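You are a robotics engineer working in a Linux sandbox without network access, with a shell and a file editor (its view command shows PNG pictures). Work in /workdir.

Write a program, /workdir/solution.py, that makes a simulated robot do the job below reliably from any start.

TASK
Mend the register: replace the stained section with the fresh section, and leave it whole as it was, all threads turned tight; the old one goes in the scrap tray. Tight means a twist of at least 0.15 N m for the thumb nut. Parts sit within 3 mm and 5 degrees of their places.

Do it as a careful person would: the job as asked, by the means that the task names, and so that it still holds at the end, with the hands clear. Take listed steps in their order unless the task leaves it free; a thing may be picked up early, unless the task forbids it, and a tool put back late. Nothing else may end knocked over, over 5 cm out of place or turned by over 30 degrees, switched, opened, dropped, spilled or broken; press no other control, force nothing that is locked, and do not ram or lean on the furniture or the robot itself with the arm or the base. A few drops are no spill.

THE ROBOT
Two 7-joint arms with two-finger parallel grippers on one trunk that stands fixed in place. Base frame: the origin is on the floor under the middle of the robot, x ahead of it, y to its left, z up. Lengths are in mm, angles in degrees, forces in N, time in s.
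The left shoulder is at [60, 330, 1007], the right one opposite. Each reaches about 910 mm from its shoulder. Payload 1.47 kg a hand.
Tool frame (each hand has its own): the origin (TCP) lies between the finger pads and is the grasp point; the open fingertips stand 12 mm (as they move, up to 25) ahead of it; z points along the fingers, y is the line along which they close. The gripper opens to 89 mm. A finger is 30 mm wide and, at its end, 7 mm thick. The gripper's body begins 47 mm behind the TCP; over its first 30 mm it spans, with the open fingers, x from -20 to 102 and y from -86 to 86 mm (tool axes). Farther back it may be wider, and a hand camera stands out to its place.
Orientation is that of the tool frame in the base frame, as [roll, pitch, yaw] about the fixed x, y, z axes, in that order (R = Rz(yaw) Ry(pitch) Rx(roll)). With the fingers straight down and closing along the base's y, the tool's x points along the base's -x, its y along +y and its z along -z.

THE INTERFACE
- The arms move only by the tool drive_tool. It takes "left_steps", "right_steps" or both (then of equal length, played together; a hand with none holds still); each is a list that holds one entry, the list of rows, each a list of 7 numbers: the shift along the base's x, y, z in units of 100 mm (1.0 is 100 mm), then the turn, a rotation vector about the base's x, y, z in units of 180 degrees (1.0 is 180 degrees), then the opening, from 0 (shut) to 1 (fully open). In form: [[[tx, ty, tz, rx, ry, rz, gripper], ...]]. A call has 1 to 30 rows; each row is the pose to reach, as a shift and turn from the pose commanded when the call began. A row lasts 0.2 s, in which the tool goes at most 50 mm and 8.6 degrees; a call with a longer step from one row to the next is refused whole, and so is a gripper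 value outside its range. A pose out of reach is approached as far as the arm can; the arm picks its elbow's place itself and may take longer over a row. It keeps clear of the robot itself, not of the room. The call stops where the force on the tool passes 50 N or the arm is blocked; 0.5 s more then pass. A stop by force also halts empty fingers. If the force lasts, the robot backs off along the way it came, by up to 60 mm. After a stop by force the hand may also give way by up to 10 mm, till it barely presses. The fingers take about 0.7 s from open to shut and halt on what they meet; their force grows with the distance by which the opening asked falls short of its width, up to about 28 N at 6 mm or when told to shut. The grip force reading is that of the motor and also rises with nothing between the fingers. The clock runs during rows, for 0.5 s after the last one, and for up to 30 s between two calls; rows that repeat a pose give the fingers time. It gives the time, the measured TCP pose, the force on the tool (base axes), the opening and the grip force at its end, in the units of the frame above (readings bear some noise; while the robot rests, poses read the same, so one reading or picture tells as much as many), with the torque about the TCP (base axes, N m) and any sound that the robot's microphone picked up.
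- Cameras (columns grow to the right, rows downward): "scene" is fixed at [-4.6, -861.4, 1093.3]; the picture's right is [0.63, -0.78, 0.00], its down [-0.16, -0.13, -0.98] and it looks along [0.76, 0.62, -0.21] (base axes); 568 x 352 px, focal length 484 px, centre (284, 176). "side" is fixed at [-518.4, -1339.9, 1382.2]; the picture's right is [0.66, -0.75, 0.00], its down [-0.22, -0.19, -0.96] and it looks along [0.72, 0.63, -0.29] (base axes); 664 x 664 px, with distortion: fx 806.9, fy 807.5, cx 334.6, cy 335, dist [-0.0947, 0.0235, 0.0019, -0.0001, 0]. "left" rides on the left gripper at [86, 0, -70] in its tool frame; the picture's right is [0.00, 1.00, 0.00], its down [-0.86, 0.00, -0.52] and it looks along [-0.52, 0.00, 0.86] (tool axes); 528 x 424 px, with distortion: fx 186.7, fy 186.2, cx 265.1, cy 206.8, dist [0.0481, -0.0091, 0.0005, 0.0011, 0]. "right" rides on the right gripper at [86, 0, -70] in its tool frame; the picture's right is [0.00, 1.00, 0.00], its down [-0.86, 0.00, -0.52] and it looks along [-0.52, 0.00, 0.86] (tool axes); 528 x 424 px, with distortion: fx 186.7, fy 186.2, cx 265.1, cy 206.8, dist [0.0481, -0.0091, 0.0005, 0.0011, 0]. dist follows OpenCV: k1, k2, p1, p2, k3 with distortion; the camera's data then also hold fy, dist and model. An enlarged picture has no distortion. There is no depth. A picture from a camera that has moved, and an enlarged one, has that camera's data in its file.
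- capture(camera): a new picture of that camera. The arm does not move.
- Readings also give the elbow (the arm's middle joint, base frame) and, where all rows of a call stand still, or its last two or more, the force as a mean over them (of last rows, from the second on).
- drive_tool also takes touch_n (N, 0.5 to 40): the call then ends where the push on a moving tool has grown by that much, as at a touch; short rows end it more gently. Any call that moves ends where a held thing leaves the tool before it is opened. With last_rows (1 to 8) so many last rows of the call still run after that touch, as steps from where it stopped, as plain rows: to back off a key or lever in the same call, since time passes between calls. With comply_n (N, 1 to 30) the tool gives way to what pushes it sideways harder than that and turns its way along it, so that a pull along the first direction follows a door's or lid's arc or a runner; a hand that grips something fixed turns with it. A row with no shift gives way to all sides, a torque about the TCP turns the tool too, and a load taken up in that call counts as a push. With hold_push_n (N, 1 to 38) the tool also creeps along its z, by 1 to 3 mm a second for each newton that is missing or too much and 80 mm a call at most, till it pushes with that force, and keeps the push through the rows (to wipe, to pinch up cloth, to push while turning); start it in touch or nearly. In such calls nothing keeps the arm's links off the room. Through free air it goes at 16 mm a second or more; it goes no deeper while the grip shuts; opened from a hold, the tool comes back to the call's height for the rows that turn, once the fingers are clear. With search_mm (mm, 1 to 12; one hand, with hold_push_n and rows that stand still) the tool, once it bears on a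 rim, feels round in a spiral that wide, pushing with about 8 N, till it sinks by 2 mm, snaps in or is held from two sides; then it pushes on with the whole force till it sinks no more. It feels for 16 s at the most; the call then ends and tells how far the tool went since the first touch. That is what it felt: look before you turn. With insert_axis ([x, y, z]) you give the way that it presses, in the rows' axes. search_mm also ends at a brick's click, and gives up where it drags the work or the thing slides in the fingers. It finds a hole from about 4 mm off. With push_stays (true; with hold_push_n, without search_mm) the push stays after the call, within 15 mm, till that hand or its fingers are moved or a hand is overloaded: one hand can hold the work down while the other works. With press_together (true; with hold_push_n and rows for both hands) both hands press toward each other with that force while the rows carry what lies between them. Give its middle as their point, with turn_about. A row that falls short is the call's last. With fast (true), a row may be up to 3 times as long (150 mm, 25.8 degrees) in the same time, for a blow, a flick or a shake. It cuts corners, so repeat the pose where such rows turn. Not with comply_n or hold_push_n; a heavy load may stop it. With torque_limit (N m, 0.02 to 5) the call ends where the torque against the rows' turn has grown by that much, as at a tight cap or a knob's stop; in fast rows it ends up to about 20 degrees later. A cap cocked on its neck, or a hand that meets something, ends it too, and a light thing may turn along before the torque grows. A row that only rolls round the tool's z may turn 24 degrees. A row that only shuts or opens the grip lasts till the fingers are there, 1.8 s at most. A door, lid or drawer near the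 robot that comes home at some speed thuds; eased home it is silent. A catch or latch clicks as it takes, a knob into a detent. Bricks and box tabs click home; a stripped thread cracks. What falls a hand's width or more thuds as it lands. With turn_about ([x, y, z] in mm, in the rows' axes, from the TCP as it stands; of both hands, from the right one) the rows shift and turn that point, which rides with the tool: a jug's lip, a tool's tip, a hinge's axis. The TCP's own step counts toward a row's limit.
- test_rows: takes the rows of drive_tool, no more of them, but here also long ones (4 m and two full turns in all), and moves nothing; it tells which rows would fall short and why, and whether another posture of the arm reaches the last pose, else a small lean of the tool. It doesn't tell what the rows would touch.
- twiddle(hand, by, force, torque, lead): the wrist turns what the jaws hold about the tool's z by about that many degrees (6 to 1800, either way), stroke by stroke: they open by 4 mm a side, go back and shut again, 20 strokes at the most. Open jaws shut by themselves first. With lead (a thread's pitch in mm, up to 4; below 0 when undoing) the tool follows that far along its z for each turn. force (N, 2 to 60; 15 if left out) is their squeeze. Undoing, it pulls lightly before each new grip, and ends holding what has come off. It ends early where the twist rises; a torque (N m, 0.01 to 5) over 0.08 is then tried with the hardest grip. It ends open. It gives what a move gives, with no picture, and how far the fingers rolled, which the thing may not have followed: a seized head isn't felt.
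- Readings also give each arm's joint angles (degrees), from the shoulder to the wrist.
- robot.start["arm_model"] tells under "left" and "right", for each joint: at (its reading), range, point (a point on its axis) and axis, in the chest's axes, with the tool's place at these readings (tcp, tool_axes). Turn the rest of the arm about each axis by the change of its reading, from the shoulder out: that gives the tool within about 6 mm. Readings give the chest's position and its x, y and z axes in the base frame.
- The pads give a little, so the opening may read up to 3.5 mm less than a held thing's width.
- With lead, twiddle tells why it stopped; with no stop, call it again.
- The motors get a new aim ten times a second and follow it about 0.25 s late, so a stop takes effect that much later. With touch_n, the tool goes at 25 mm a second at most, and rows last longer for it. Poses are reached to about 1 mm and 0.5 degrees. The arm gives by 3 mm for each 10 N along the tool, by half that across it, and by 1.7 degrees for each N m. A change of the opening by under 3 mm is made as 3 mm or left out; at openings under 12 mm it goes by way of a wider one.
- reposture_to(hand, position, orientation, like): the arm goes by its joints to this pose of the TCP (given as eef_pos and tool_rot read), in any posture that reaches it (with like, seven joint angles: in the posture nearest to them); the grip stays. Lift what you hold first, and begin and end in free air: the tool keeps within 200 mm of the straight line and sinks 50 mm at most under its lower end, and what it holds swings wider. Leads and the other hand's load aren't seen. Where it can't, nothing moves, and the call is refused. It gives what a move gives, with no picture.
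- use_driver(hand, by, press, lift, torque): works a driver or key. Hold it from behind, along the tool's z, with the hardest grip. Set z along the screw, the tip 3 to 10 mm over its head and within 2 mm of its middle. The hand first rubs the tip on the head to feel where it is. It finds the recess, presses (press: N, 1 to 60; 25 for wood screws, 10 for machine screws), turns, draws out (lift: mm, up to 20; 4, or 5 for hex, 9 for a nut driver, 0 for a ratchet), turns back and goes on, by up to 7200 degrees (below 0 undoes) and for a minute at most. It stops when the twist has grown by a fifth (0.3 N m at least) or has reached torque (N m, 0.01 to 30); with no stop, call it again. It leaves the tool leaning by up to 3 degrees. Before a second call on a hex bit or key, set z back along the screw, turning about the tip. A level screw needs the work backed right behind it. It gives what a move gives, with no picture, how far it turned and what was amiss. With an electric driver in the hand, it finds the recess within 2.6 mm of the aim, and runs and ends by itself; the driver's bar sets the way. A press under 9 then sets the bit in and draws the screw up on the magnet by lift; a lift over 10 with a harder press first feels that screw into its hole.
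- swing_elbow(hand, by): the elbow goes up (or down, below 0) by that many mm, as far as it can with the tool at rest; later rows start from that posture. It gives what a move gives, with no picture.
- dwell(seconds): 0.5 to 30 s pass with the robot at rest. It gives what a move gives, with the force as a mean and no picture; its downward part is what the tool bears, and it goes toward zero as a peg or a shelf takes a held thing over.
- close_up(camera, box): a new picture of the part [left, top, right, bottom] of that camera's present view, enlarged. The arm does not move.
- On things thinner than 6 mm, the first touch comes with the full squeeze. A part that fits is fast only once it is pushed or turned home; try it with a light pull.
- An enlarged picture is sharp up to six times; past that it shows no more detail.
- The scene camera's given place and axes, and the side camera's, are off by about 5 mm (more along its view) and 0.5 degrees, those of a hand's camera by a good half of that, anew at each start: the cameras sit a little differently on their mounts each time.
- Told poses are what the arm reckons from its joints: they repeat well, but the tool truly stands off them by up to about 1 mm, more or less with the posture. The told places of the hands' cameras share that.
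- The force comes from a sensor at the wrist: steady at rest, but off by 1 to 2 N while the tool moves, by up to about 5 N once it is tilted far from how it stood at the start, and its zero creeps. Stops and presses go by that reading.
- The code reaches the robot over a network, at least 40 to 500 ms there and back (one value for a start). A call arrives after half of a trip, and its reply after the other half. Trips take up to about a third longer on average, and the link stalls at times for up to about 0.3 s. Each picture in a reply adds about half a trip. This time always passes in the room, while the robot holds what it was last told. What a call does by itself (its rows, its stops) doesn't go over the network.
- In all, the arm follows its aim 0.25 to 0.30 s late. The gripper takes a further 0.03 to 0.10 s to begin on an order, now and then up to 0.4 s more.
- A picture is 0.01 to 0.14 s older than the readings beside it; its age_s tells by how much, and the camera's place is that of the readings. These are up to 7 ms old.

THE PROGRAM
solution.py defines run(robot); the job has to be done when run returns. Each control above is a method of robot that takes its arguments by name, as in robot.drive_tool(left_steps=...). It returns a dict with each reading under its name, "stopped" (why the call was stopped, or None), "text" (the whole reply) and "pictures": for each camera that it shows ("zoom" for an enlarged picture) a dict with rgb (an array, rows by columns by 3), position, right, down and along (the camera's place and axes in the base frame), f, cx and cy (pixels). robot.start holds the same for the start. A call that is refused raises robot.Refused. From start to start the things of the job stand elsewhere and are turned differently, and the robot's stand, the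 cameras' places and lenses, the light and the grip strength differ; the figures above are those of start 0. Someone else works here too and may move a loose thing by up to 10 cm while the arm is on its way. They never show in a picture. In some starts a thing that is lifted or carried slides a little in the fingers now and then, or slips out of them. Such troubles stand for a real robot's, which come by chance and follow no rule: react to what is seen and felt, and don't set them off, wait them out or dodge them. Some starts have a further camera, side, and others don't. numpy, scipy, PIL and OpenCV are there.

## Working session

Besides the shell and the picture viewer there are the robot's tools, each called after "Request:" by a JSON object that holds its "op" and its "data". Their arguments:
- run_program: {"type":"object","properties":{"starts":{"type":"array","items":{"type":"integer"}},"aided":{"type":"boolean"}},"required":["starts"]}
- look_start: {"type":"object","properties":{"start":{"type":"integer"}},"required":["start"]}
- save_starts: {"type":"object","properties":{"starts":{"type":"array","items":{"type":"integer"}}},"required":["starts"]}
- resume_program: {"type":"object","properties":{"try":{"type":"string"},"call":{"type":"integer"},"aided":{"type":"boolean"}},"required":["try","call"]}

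Start 0 reads:
t: 0.0
left_eef_pos: [457.2, 69.0, 990.7]
left_tool_rot: [180.0, 0.0, 179.8]
left_ft_force: [0.1, -0.1, 0.2]
left_ft_torque: [0.02, 0.01, 0.0]
left_finger_gap: 88.9
left_finger_force: 0.0
left_joint angles: [25.1, 0.2, 8.2, 112.7, -0.1, 67.0, -146.8]
left_elbow: [105.2, 301.0, 1299.9]
right_eef_pos: [385.0, -257.0, 1080.0]
right_tool_rot: [180.0, 0.0, 179.9]
right_ft_force: [0.1, 0.0, 0.1]
right_ft_torque: [0.0, 0.01, 0.0]
right_finger_gap: 88.9
right_finger_force: 0.0
right_joint angles: [63.2, -37.3, -35.5, 123.9, -20.6, 88.1, -145.6]
right_elbow: [22.1, -472.0, 1266.1]
chest position: [-0.1, -0.1, 1007.1]
chest axes: [[1.0, -0.0004, 0.0], [0.0004, 1.0, 0.0], [0.0, 0.0, 1.0]]
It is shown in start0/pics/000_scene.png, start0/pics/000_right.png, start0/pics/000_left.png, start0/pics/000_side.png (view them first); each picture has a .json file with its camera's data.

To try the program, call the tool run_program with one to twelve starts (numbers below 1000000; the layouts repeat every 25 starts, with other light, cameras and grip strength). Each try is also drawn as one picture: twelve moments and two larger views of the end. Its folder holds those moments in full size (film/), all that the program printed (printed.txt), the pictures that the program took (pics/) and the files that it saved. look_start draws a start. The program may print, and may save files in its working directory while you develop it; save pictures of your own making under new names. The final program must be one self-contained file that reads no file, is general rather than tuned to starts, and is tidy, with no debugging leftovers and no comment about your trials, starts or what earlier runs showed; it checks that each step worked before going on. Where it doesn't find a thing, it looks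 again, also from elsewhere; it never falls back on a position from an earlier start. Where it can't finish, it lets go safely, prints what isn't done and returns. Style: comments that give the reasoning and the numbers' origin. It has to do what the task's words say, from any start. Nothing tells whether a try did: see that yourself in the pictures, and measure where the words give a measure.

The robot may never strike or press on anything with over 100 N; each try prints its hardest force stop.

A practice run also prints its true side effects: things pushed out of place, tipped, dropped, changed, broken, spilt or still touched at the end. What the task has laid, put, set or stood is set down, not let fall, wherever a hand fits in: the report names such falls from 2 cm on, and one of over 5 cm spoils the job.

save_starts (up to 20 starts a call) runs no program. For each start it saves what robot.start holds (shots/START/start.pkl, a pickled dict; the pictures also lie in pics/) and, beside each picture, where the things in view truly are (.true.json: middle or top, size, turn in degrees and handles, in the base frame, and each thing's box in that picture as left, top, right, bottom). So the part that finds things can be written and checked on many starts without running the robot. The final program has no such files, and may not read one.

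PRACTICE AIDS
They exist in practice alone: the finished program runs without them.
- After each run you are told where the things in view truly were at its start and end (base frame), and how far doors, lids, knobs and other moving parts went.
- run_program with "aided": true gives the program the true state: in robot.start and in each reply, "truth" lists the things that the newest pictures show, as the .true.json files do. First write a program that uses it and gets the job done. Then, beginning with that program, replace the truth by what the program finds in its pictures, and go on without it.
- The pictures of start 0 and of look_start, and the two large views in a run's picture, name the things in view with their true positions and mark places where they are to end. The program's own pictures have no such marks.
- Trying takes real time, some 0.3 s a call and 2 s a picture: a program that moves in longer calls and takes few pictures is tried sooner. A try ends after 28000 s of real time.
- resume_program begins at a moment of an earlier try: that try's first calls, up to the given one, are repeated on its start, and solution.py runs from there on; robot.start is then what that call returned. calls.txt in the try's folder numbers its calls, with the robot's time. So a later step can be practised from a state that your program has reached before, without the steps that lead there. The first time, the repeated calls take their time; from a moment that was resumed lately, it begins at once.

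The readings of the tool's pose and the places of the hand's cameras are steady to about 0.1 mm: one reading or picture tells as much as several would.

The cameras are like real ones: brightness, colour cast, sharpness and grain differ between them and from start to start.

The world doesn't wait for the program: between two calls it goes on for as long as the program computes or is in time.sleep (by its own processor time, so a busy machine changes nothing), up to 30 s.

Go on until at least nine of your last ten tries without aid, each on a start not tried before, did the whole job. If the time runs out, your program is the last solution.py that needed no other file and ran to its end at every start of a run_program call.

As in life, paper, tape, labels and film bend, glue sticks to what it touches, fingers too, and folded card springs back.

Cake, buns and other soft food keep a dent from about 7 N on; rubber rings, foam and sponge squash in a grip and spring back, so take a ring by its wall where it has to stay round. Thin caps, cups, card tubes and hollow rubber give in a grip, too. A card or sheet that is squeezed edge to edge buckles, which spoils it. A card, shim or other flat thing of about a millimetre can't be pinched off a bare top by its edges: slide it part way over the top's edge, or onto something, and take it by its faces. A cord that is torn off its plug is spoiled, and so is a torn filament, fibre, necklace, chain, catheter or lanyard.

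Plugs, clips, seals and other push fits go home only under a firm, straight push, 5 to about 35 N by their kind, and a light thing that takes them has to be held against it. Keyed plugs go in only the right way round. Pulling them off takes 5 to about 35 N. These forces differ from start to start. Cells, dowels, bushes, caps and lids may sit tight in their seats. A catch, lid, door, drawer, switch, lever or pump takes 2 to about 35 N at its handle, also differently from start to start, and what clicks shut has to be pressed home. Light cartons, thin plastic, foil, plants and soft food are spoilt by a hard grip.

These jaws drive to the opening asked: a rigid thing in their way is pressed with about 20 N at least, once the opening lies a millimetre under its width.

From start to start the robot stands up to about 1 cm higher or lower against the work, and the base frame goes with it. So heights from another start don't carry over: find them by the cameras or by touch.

```bash
cd /workdir; ls -laR . | head -50; cat start0/pics/*.json; nproc; free -g
```

```text
.:
total 16
drwxr-xr-x  4 agent agent 4096 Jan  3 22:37 .
drwxr-xr-x 22 root  root  4096 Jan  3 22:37 ..
drwxr-xr-x  2 agent agent 4096 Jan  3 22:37 pics
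drwxr-xr-x  3 agent agent 4096 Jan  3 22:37 start0

./pics:
total 8
drwxr-xr-x 2 agent agent 4096 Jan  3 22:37 .
drwxr-xr-x 4 agent agent 4096 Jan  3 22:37 ..

./start0:
total 12
drwxr-xr-x 3 agent agent 4096 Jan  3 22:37 .
drwxr-xr-x 4 agent agent 4096 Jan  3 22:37 ..
drwxr-xr-x 2 agent agent 4096 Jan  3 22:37 pics

./start0/pics:
total 1640
drwxr-xr-x 2 agent agent   4096 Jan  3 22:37 .
drwxr-xr-x 3 agent agent   4096 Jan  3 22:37 ..
-rw-r--r-- 1 agent agent    272 Jan  1  1970 000_left.json
-rw-r--r-- 1 agent agent 295820 Jan  1  1970 000_left.png
-rw-r--r-- 1 agent agent    274 Jan  1  1970 000_right.json
-rw-r--r-- 1 agent agent 298000 Jan  1  1970 000_right.png
-rw-r--r-- 1 agent agent    195 Jan  1  1970 000_scene.json
-rw-r--r-- 1 agent agent 343668 Jan  1  1970 000_scene.png
-rw-r--r-- 1 agent agent    277 Jan  1  1970 000_side.json
-rw-r--r-- 1 agent agent 709260 Jan  1  1970 000_side.png
{"position": [370.6, 70.1, 1061.5], "right": [0.0035, 1.0, -0.0003], "down": [0.8554, -0.0029, 0.5181], "along": [0.5181, -0.0022, -0.8554], "f": 186.7, "cx": 265.1, "cy": 206.8, "fy": 186.2, "dist": [0.0481, -0.0091, 0.0005, 0.0011, 0], "model": "radial", "age_s": 0.038}{"position": [298.1, -257.3, 1149.6], "right": [0.0023, 1.0, -0.0005], "down": [0.8557, -0.0018, 0.5175], "along": [0.5175, -0.0016, -0.8557], "f": 186.7, "cx": 265.1, "cy": 206.8, "fy": 186.2, "dist": [0.0481, -0.0091, 0.0005, 0.0011, 0], "model": "radial", "age_s": 0.025}{"position": [-4.6, -861.4, 1093.3], "right": [0.6295, -0.777, 0.0], "down": [-0.1649, -0.1336, -0.9772], "along": [0.7593, 0.6152, -0.2122], "f": 483.6, "cx": 284.0, "cy": 176.0, "age_s": 0.034}{"position": [-518.4, -1339.9, 1382.2], "right": [0.6569, -0.754, 0.0], "down": [-0.2156, -0.1878, -0.9583], "along": [0.7225, 0.6294, -0.2859], "f":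 806.9, "cx": 334.6, "cy": 335.0, "fy": 807.5, "dist": [-0.0947, 0.0235, 0.0019, -0.0001, 0], "model": "radial", "age_s": 0.043}2
               total        used        free      shared  buff/cache   available
Mem:               3           0           3           0           0           3
Swap:              0           0           0
```

View /workdir/start0/pics/000_scene.png

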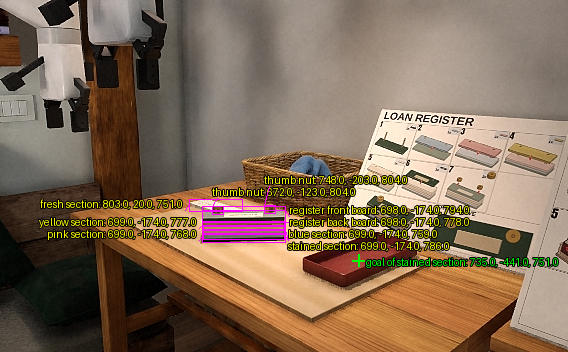

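View /workdir/start0/pics/000_right.png

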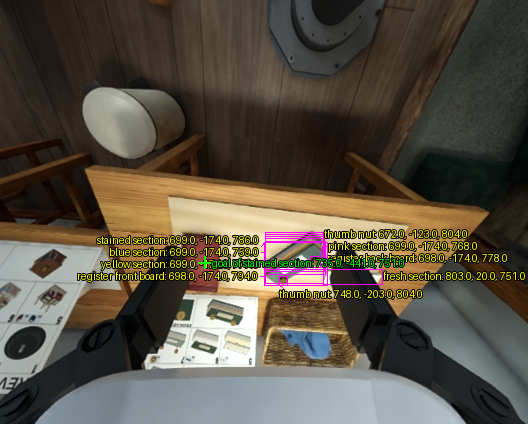

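View /workdir/start0/pics/000_left.png

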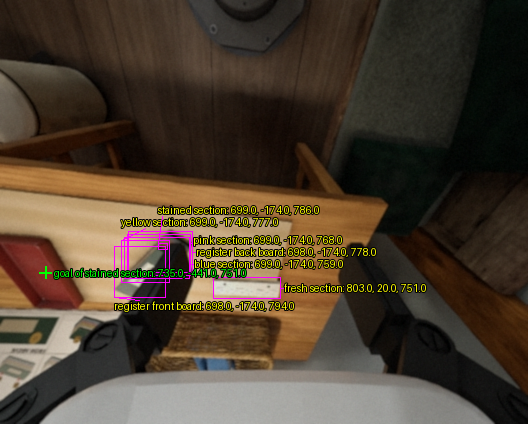

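View /workdir/start0/pics/000_side.png

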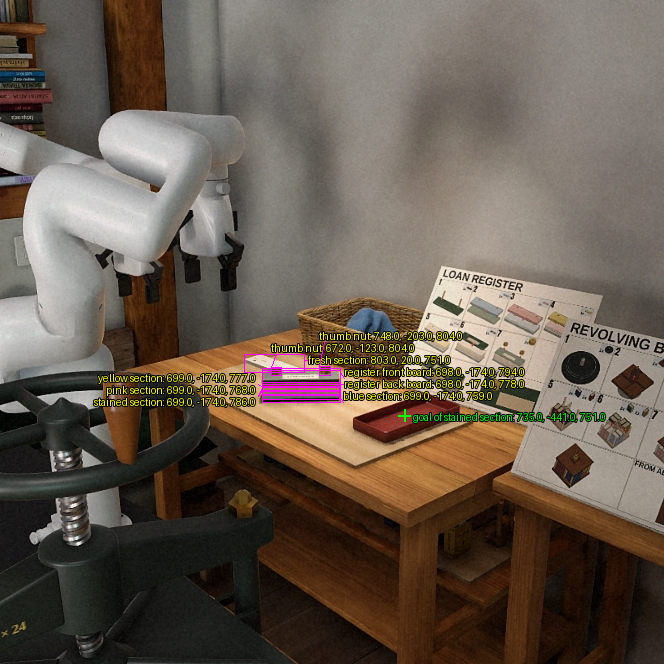

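Request:
{"op": "save_starts", "data": {"starts": [0,1,2,3,4,5,6,7,8,9,10,11]}}

```text
shots/0: start.pkl, pics/000_scene.true.json, pics/000_right.true.json, pics/000_left.true.json, pics/000_side.true.json
shots/1: start.pkl, pics/000_scene.true.json, pics/000_right.true.json, pics/000_left.true.json, pics/000_side.true.json
shots/2: start.pkl, pics/000_scene.true.json, pics/000_right.true.json, pics/000_left.true.json, pics/000_side.true.json
shots/3: start.pkl, pics/000_scene.true.json, pics/000_right.true.json, pics/000_left.true.json, pics/000_side.true.json
shots/4: start.pkl, pics/000_scene.true.json, pics/000_right.true.json, pics/000_left.true.json, pics/000_side.true.json
shots/5: start.pkl, pics/000_scene.true.json, pics/000_right.true.json, pics/000_left.true.json, pics/000_side.true.json
shots/6: start.pkl, pics/000_scene.true.json, pics/000_right.true.json, pics/000_left.true.json, pics/000_side.true.json
shots/7: start.pkl, pics/000_scene.true.json, pics/000_right.true.json, pics/000_left.true.json, pics/000_side.true.json
shots/8: start.pkl, pics/000_scene.true.json, pics/000_right.true.json, pics/000_left.true.json, pics/000_side.true.json
shots/9: start.pkl, pics/000_scene.true.json, pics/000_right.true.json, pics/000_left.true.json, pics/000_side.true.json
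shots/10: start.pkl, pics/000_scene.true.json, pics/000_right.true.json, pics/000_left.true.json, pics/000_side.true.json
shots/11: start.pkl, pics/000_scene.true.json, pics/000_right.true.json, pics/000_left.true.json, pics/000_side.true.json
```

```bash
cd /workdir; ls -R shots/0; cat shots/0/pics/000_scene.true.json; echo; python3 -c "
import pickle
s=pickle.load(open('shots/0/start.pkl','rb'))
for k,v in s.items():
    if k!='pictures': print(k,':',v)
for k,v in s['pictures'].items(): print(k,{a:(b if a!='rgb' else b.shape) for a,b in v.items()})
"; python3 -V; python3 -c "import cv2,scipy,numpy;print(cv2.__version__,scipy.__version__,numpy.__version__)"
```

```text
shots/0:
pics
start.pkl

shots/0/pics:
000_left.json
000_left.png
000_left.true.json
000_right.json
000_right.png
000_right.true.json
000_scene.json
000_scene.png
000_scene.true.json
000_side.json
000_side.png
000_side.true.json
{"time_s": 0.0, "things": [{"name": "register back board", "centre": [698.0, -174.0, 778.0], "size": [170.0, 56.0, 62.0], "yaw": -47.0, "tilt": 0, "foot_top_z": [747.0, 809.0], "box": [202, 206, 285, 242]}, {"name": "blue section", "centre": [699.0, -174.0, 759.0], "size": [168.0, 55.0, 9.0], "yaw": -47.0, "tilt": 0, "foot_top_z": [755.0, 764.0], "box": [203, 233, 284, 239]}, {"name": "pink section", "centre": [699.0, -174.0, 768.0], "size": [168.0, 55.0, 9.0], "yaw": -47.0, "tilt": 0, "foot_top_z": [764.0, 773.0], "box": [203, 229, 284, 234]}, {"name": "yellow section", "centre": [699.0, -174.0, 777.0], "size": [168.0, 55.0, 9.0], "yaw": -47.0, "tilt": 0, "foot_top_z": [772.0, 781.0], "box": [203, 225, 284, 230]}, {"name": "fresh section", "centre": [803.0, 20.0, 751.0], "size": [168.0, 55.0, 9.0], "yaw": 85.0, "tilt": 0, "foot_top_z": [747.0, 756.0], "box": [189, 199, 242, 211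]}, {"name": "register front board", "centre": [698.0, -174.0, 794.0], "size": [170.0, 56.0, 8.0], "yaw": -47.0, "tilt": 0, "foot_top_z": [790.0, 798.0], "box": [202, 210, 285, 222]}, {"name": "thumb nut", "centre": [672.0, -123.0, 804.0], "size": [24.0, 24.0, 11.0], "yaw": -47.0, "tilt": 0, "foot_top_z": [798.0, 809.0], "box": [212, 206, 223, 214]}, {"name": "thumb nut", "centre": [748.0, -203.0, 804.0], "size": [24.0, 24.0, 11.0], "yaw": -47.0, "tilt": 0, "foot_top_z": [798.0, 809.0], "box": [264, 205, 275, 213]}, {"name": "stained section", "centre": [699.0, -174.0, 786.0], "size": [168.0, 55.0, 9.0], "yaw": -47.0, "tilt": 0, "foot_top_z": [781.0, 790.0], "box": [202, 221, 284, 226]}, {"name": "scrap tray", "top": [735.0, -441.0, 751.0], "size": [94.0, 214.0], "yaw": -98.0}]}
stopped : None
text : t: 0.0
left_eef_pos: [457.2, 69.0, 990.7]
left_tool_rot: [180.0, 0.0, 179.8]
left_ft_force: [0.1, -0.1, 0.2]
left_ft_torque: [0.02, 0.01, 0.0]
left_finger_gap: 88.9
left_finger_force: 0.0
left_joint angles: [25.1, 0.2, 8.2, 112.7, -0.1, 67.0, -146.8]
left_elbow: [105.2, 301.0, 1299.9]
right_eef_pos: [385.0, -257.0, 1080.0]
right_tool_rot: [180.0, 0.0, 179.9]
right_ft_force: [0.1, 0.0, 0.1]
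right_ft_torque: [0.0, 0.01, 0.0]
right_finger_gap: 88.9
right_finger_force: 0.0
right_joint angles: [63.2, -37.3, -35.5, 123.9, -20.6, 88.1, -145.6]
right_elbow: [22.1, -472.0, 1266.1]
chest position: [-0.1, -0.1, 1007.1]
chest axes: [[1.0, -0.0004, 0.0], [0.0004, 1.0, 0.0], [0.0, 0.0, 1.0]]
t : 0.0
left_eef_pos : [457.2, 69.0, 990.7]
left_tool_rot : [180.0, 0.0, 179.8]
left_ft_force : [0.1, -0.1, 0.2]
left_ft_torque : [0.02, 0.01, 0.0]
left_finger_gap : 88.9
left_finger_force : 0.0
left_joint angles : [25.1, 0.2, 8.2, 112.7, -0.1, 67.0, -146.8]
left_elbow : [105.2, 301.0, 1299.9]
right_eef_pos : [385.0, -257.0, 1080.0]
right_tool_rot : [180.0, 0.0, 179.9]
right_ft_force : [0.1, 0.0, 0.1]
right_ft_torque : [0.0, 0.01, 0.0]
right_finger_gap : 88.9
right_finger_force : 0.0
right_joint angles : [63.2, -37.3, -35.5, 123.9, -20.6, 88.1, -145.6]
right_elbow : [22.1, -472.0, 1266.1]
chest position : [-0.1, -0.1, 1007.1]
chest axes : [[1.0, -0.0004, 0.0], [0.0004, 1.0, 0.0], [0.0, 0.0, 1.0]]
arm_model : {'left': {'at': [25.1, 0.24, 8.23, 112.74, -0.08, 67.03, -146.78], 'range': [[-175.0, 175.0], [-116.0, 118.0], [-175.0, 175.0], [-3.0, 181.0], [-175.0, 175.0], [-95.0, 178.0], [-175.0, 175.0]], 'point': [[60.0, 330.0, 0.0], [60.0, 330.0, 0.0], [61.1, 329.5, 293.0], [105.0, 300.6, 292.8], [393.7, 110.8, 230.5], [393.7, 110.8, 230.5], [457.2, 69.0, 133.5]], 'axis': [[0.0, 0.0, -1.0], [0.4241, 0.9056, 0.0], [-0.0037, 0.0017, -1.0], [0.5493, 0.8356, -0.0006], [-0.7692, 0.506, 0.3903], [0.5498, 0.8353, 0.0007], [-0.0003, -0.0006, 1.0]], 'slides': [False, False, False, False, False, False, False], 'tcp': [457.3, 69.1, -16.3], 'tool_axes': [[-1.0, 0.0023, -0.0003], [0.0023, 1.0, 0.0006], [0.0003, 0.0006, -1.0]]}, 'right': {'at': [63.23, -37.32, -35.5, 123.9, -20.6, 88.07, -145.57], 'range':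 [[-175.0, 175.0], [-116.0, 118.0], [-175.0, 175.0], [-3.0, 181.0], [-175.0, 175.0], [-95.0, 178.0], [-175.0, 175.0]], 'point': [[60.0, -330.0, 0.0], [60.0, -330.0, 0.0], [-20.0, -488.6, 233.0], [22.5, -472.0, 258.9], [322.4, -299.8, 319.8], [322.4, -299.8, 319.8], [385.1, -256.8, 222.8]], 'axis': [[0.0, 0.0, 1.0], [-0.8928, 0.4504, 0.0], [-0.2731, -0.5413, 0.7952], [-0.5188, 0.779, 0.3521], [0.8247, 0.5646, -0.0339], [-0.5649, 0.8252, 0.0005], [-0.0005, 0.0002, -1.0]], 'slides': [False, False, False, False, False, False, False], 'tcp': [385.0, -256.8, 73.0], 'tool_axes': [[-1.0, 0.0006, 0.0005], [0.0006, 1.0, 0.0002], [-0.0005, 0.0002, -1.0]]}}
scene {'position': array([  -4.6, -861.4, 1093.3]), 'right': array([ 0.6295, -0.777 ,  0.    ]), 'down': array([-0.1649, -0.1336, -0.9772]), 'along': array([ 0.7593,  0.6152, -0.2122]), 'f': 483.6, 'cx': 284.0, 'cy': 176.0, 'age_s': 0.034, 'rgb': (352, 568, 3)}
right {'position': array([ 298.1, -257.3, 1149.6]), 'right': array([ 2.3e-03,  1.0e+00, -5.0e-04]), 'down': array([ 0.8557, -0.0018,  0.5175]), 'along': array([ 0.5175, -0.0016, -0.8557]), 'f': 186.7, 'cx': 265.1, 'cy': 206.8, 'fy': 186.2, 'dist': array([ 0.0481, -0.0091,  0.0005,  0.0011,  0.    ]), 'model': 'radial', 'age_s': 0.025, 'rgb': (424, 528, 3)}
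left {'position': array([ 370.6,   70.1, 1061.5]), 'right': array([ 3.5e-03,  1.0e+00, -3.0e-04]), 'down': array([ 0.8554, -0.0029,  0.5181]), 'along': array([ 0.5181, -0.0022, -0.8554]), 'f': 186.7, 'cx': 265.1, 'cy': 206.8, 'fy': 186.2, 'dist': array([ 0.0481, -0.0091,  0.0005,  0.0011,  0.    ]), 'model': 'radial', 'age_s': 0.038, 'rgb': (424, 528, 3)}
side {'position': array([ -518.4, -1339.9,  1382.2]), 'right': array([ 0.6569, -0.754 ,  0.    ]), 'down': array([-0.2156, -0.1878, -0.9583]), 'along': array([ 0.7225,  0.6294, -0.2859]), 'f': 806.9, 'cx': 334.6, 'cy': 335.0, 'fy': 807.5, 'dist': array([-0.0947,  0.0235,  0.0019, -0.0001,  0.    ]), 'model': 'radial', 'age_s': 0.043, 'rgb': (664, 664, 3)}
Python 3.13.15
4.12.0 1.16.1 2.3.5
```

Request:
{"op": "save_starts", "data": {"starts": [12,13,14,15,16,17,18,19,20,21,22,23,24]}}

```text
shots/12: start.pkl, pics/000_scene.true.json, pics/000_right.true.json, pics/000_left.true.json, pics/000_side.true.json
shots/13: start.pkl, pics/000_scene.true.json, pics/000_right.true.json, pics/000_left.true.json, pics/000_side.true.json
shots/14: start.pkl, pics/000_scene.true.json, pics/000_right.true.json, pics/000_left.true.json, pics/000_side.true.json
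shots/15: start.pkl, pics/000_scene.true.json, pics/000_right.true.json, pics/000_left.true.json, pics/000_side.true.json
shots/16: start.pkl, pics/000_scene.true.json, pics/000_right.true.json, pics/000_left.true.json, pics/000_side.true.json
shots/17: start.pkl, pics/000_scene.true.json, pics/000_right.true.json, pics/000_left.true.json, pics/000_side.true.json
shots/18: start.pkl, pics/000_scene.true.json, pics/000_right.true.json, pics/000_left.true.json, pics/000_side.true.json
shots/19: start.pkl, pics/000_scene.true.json, pics/000_right.true.json, pics/000_left.true.json, pics/000_side.true.json
shots/20: start.pkl, pics/000_scene.true.json, pics/000_right.true.json, pics/000_left.true.json, pics/000_side.true.json
shots/21: start.pkl, pics/000_scene.true.json, pics/000_right.true.json, pics/000_left.true.json, pics/000_side.true.json
shots/22: start.pkl, pics/000_scene.true.json, pics/000_right.true.json, pics/000_left.true.json, pics/000_side.true.json
shots/23: start.pkl, pics/000_scene.true.json, pics/000_right.true.json, pics/000_left.true.json, pics/000_side.true.json
shots/24: start.pkl, pics/000_scene.true.json, pics/000_right.true.json, pics/000_left.true.json, pics/000_side.true.json
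```

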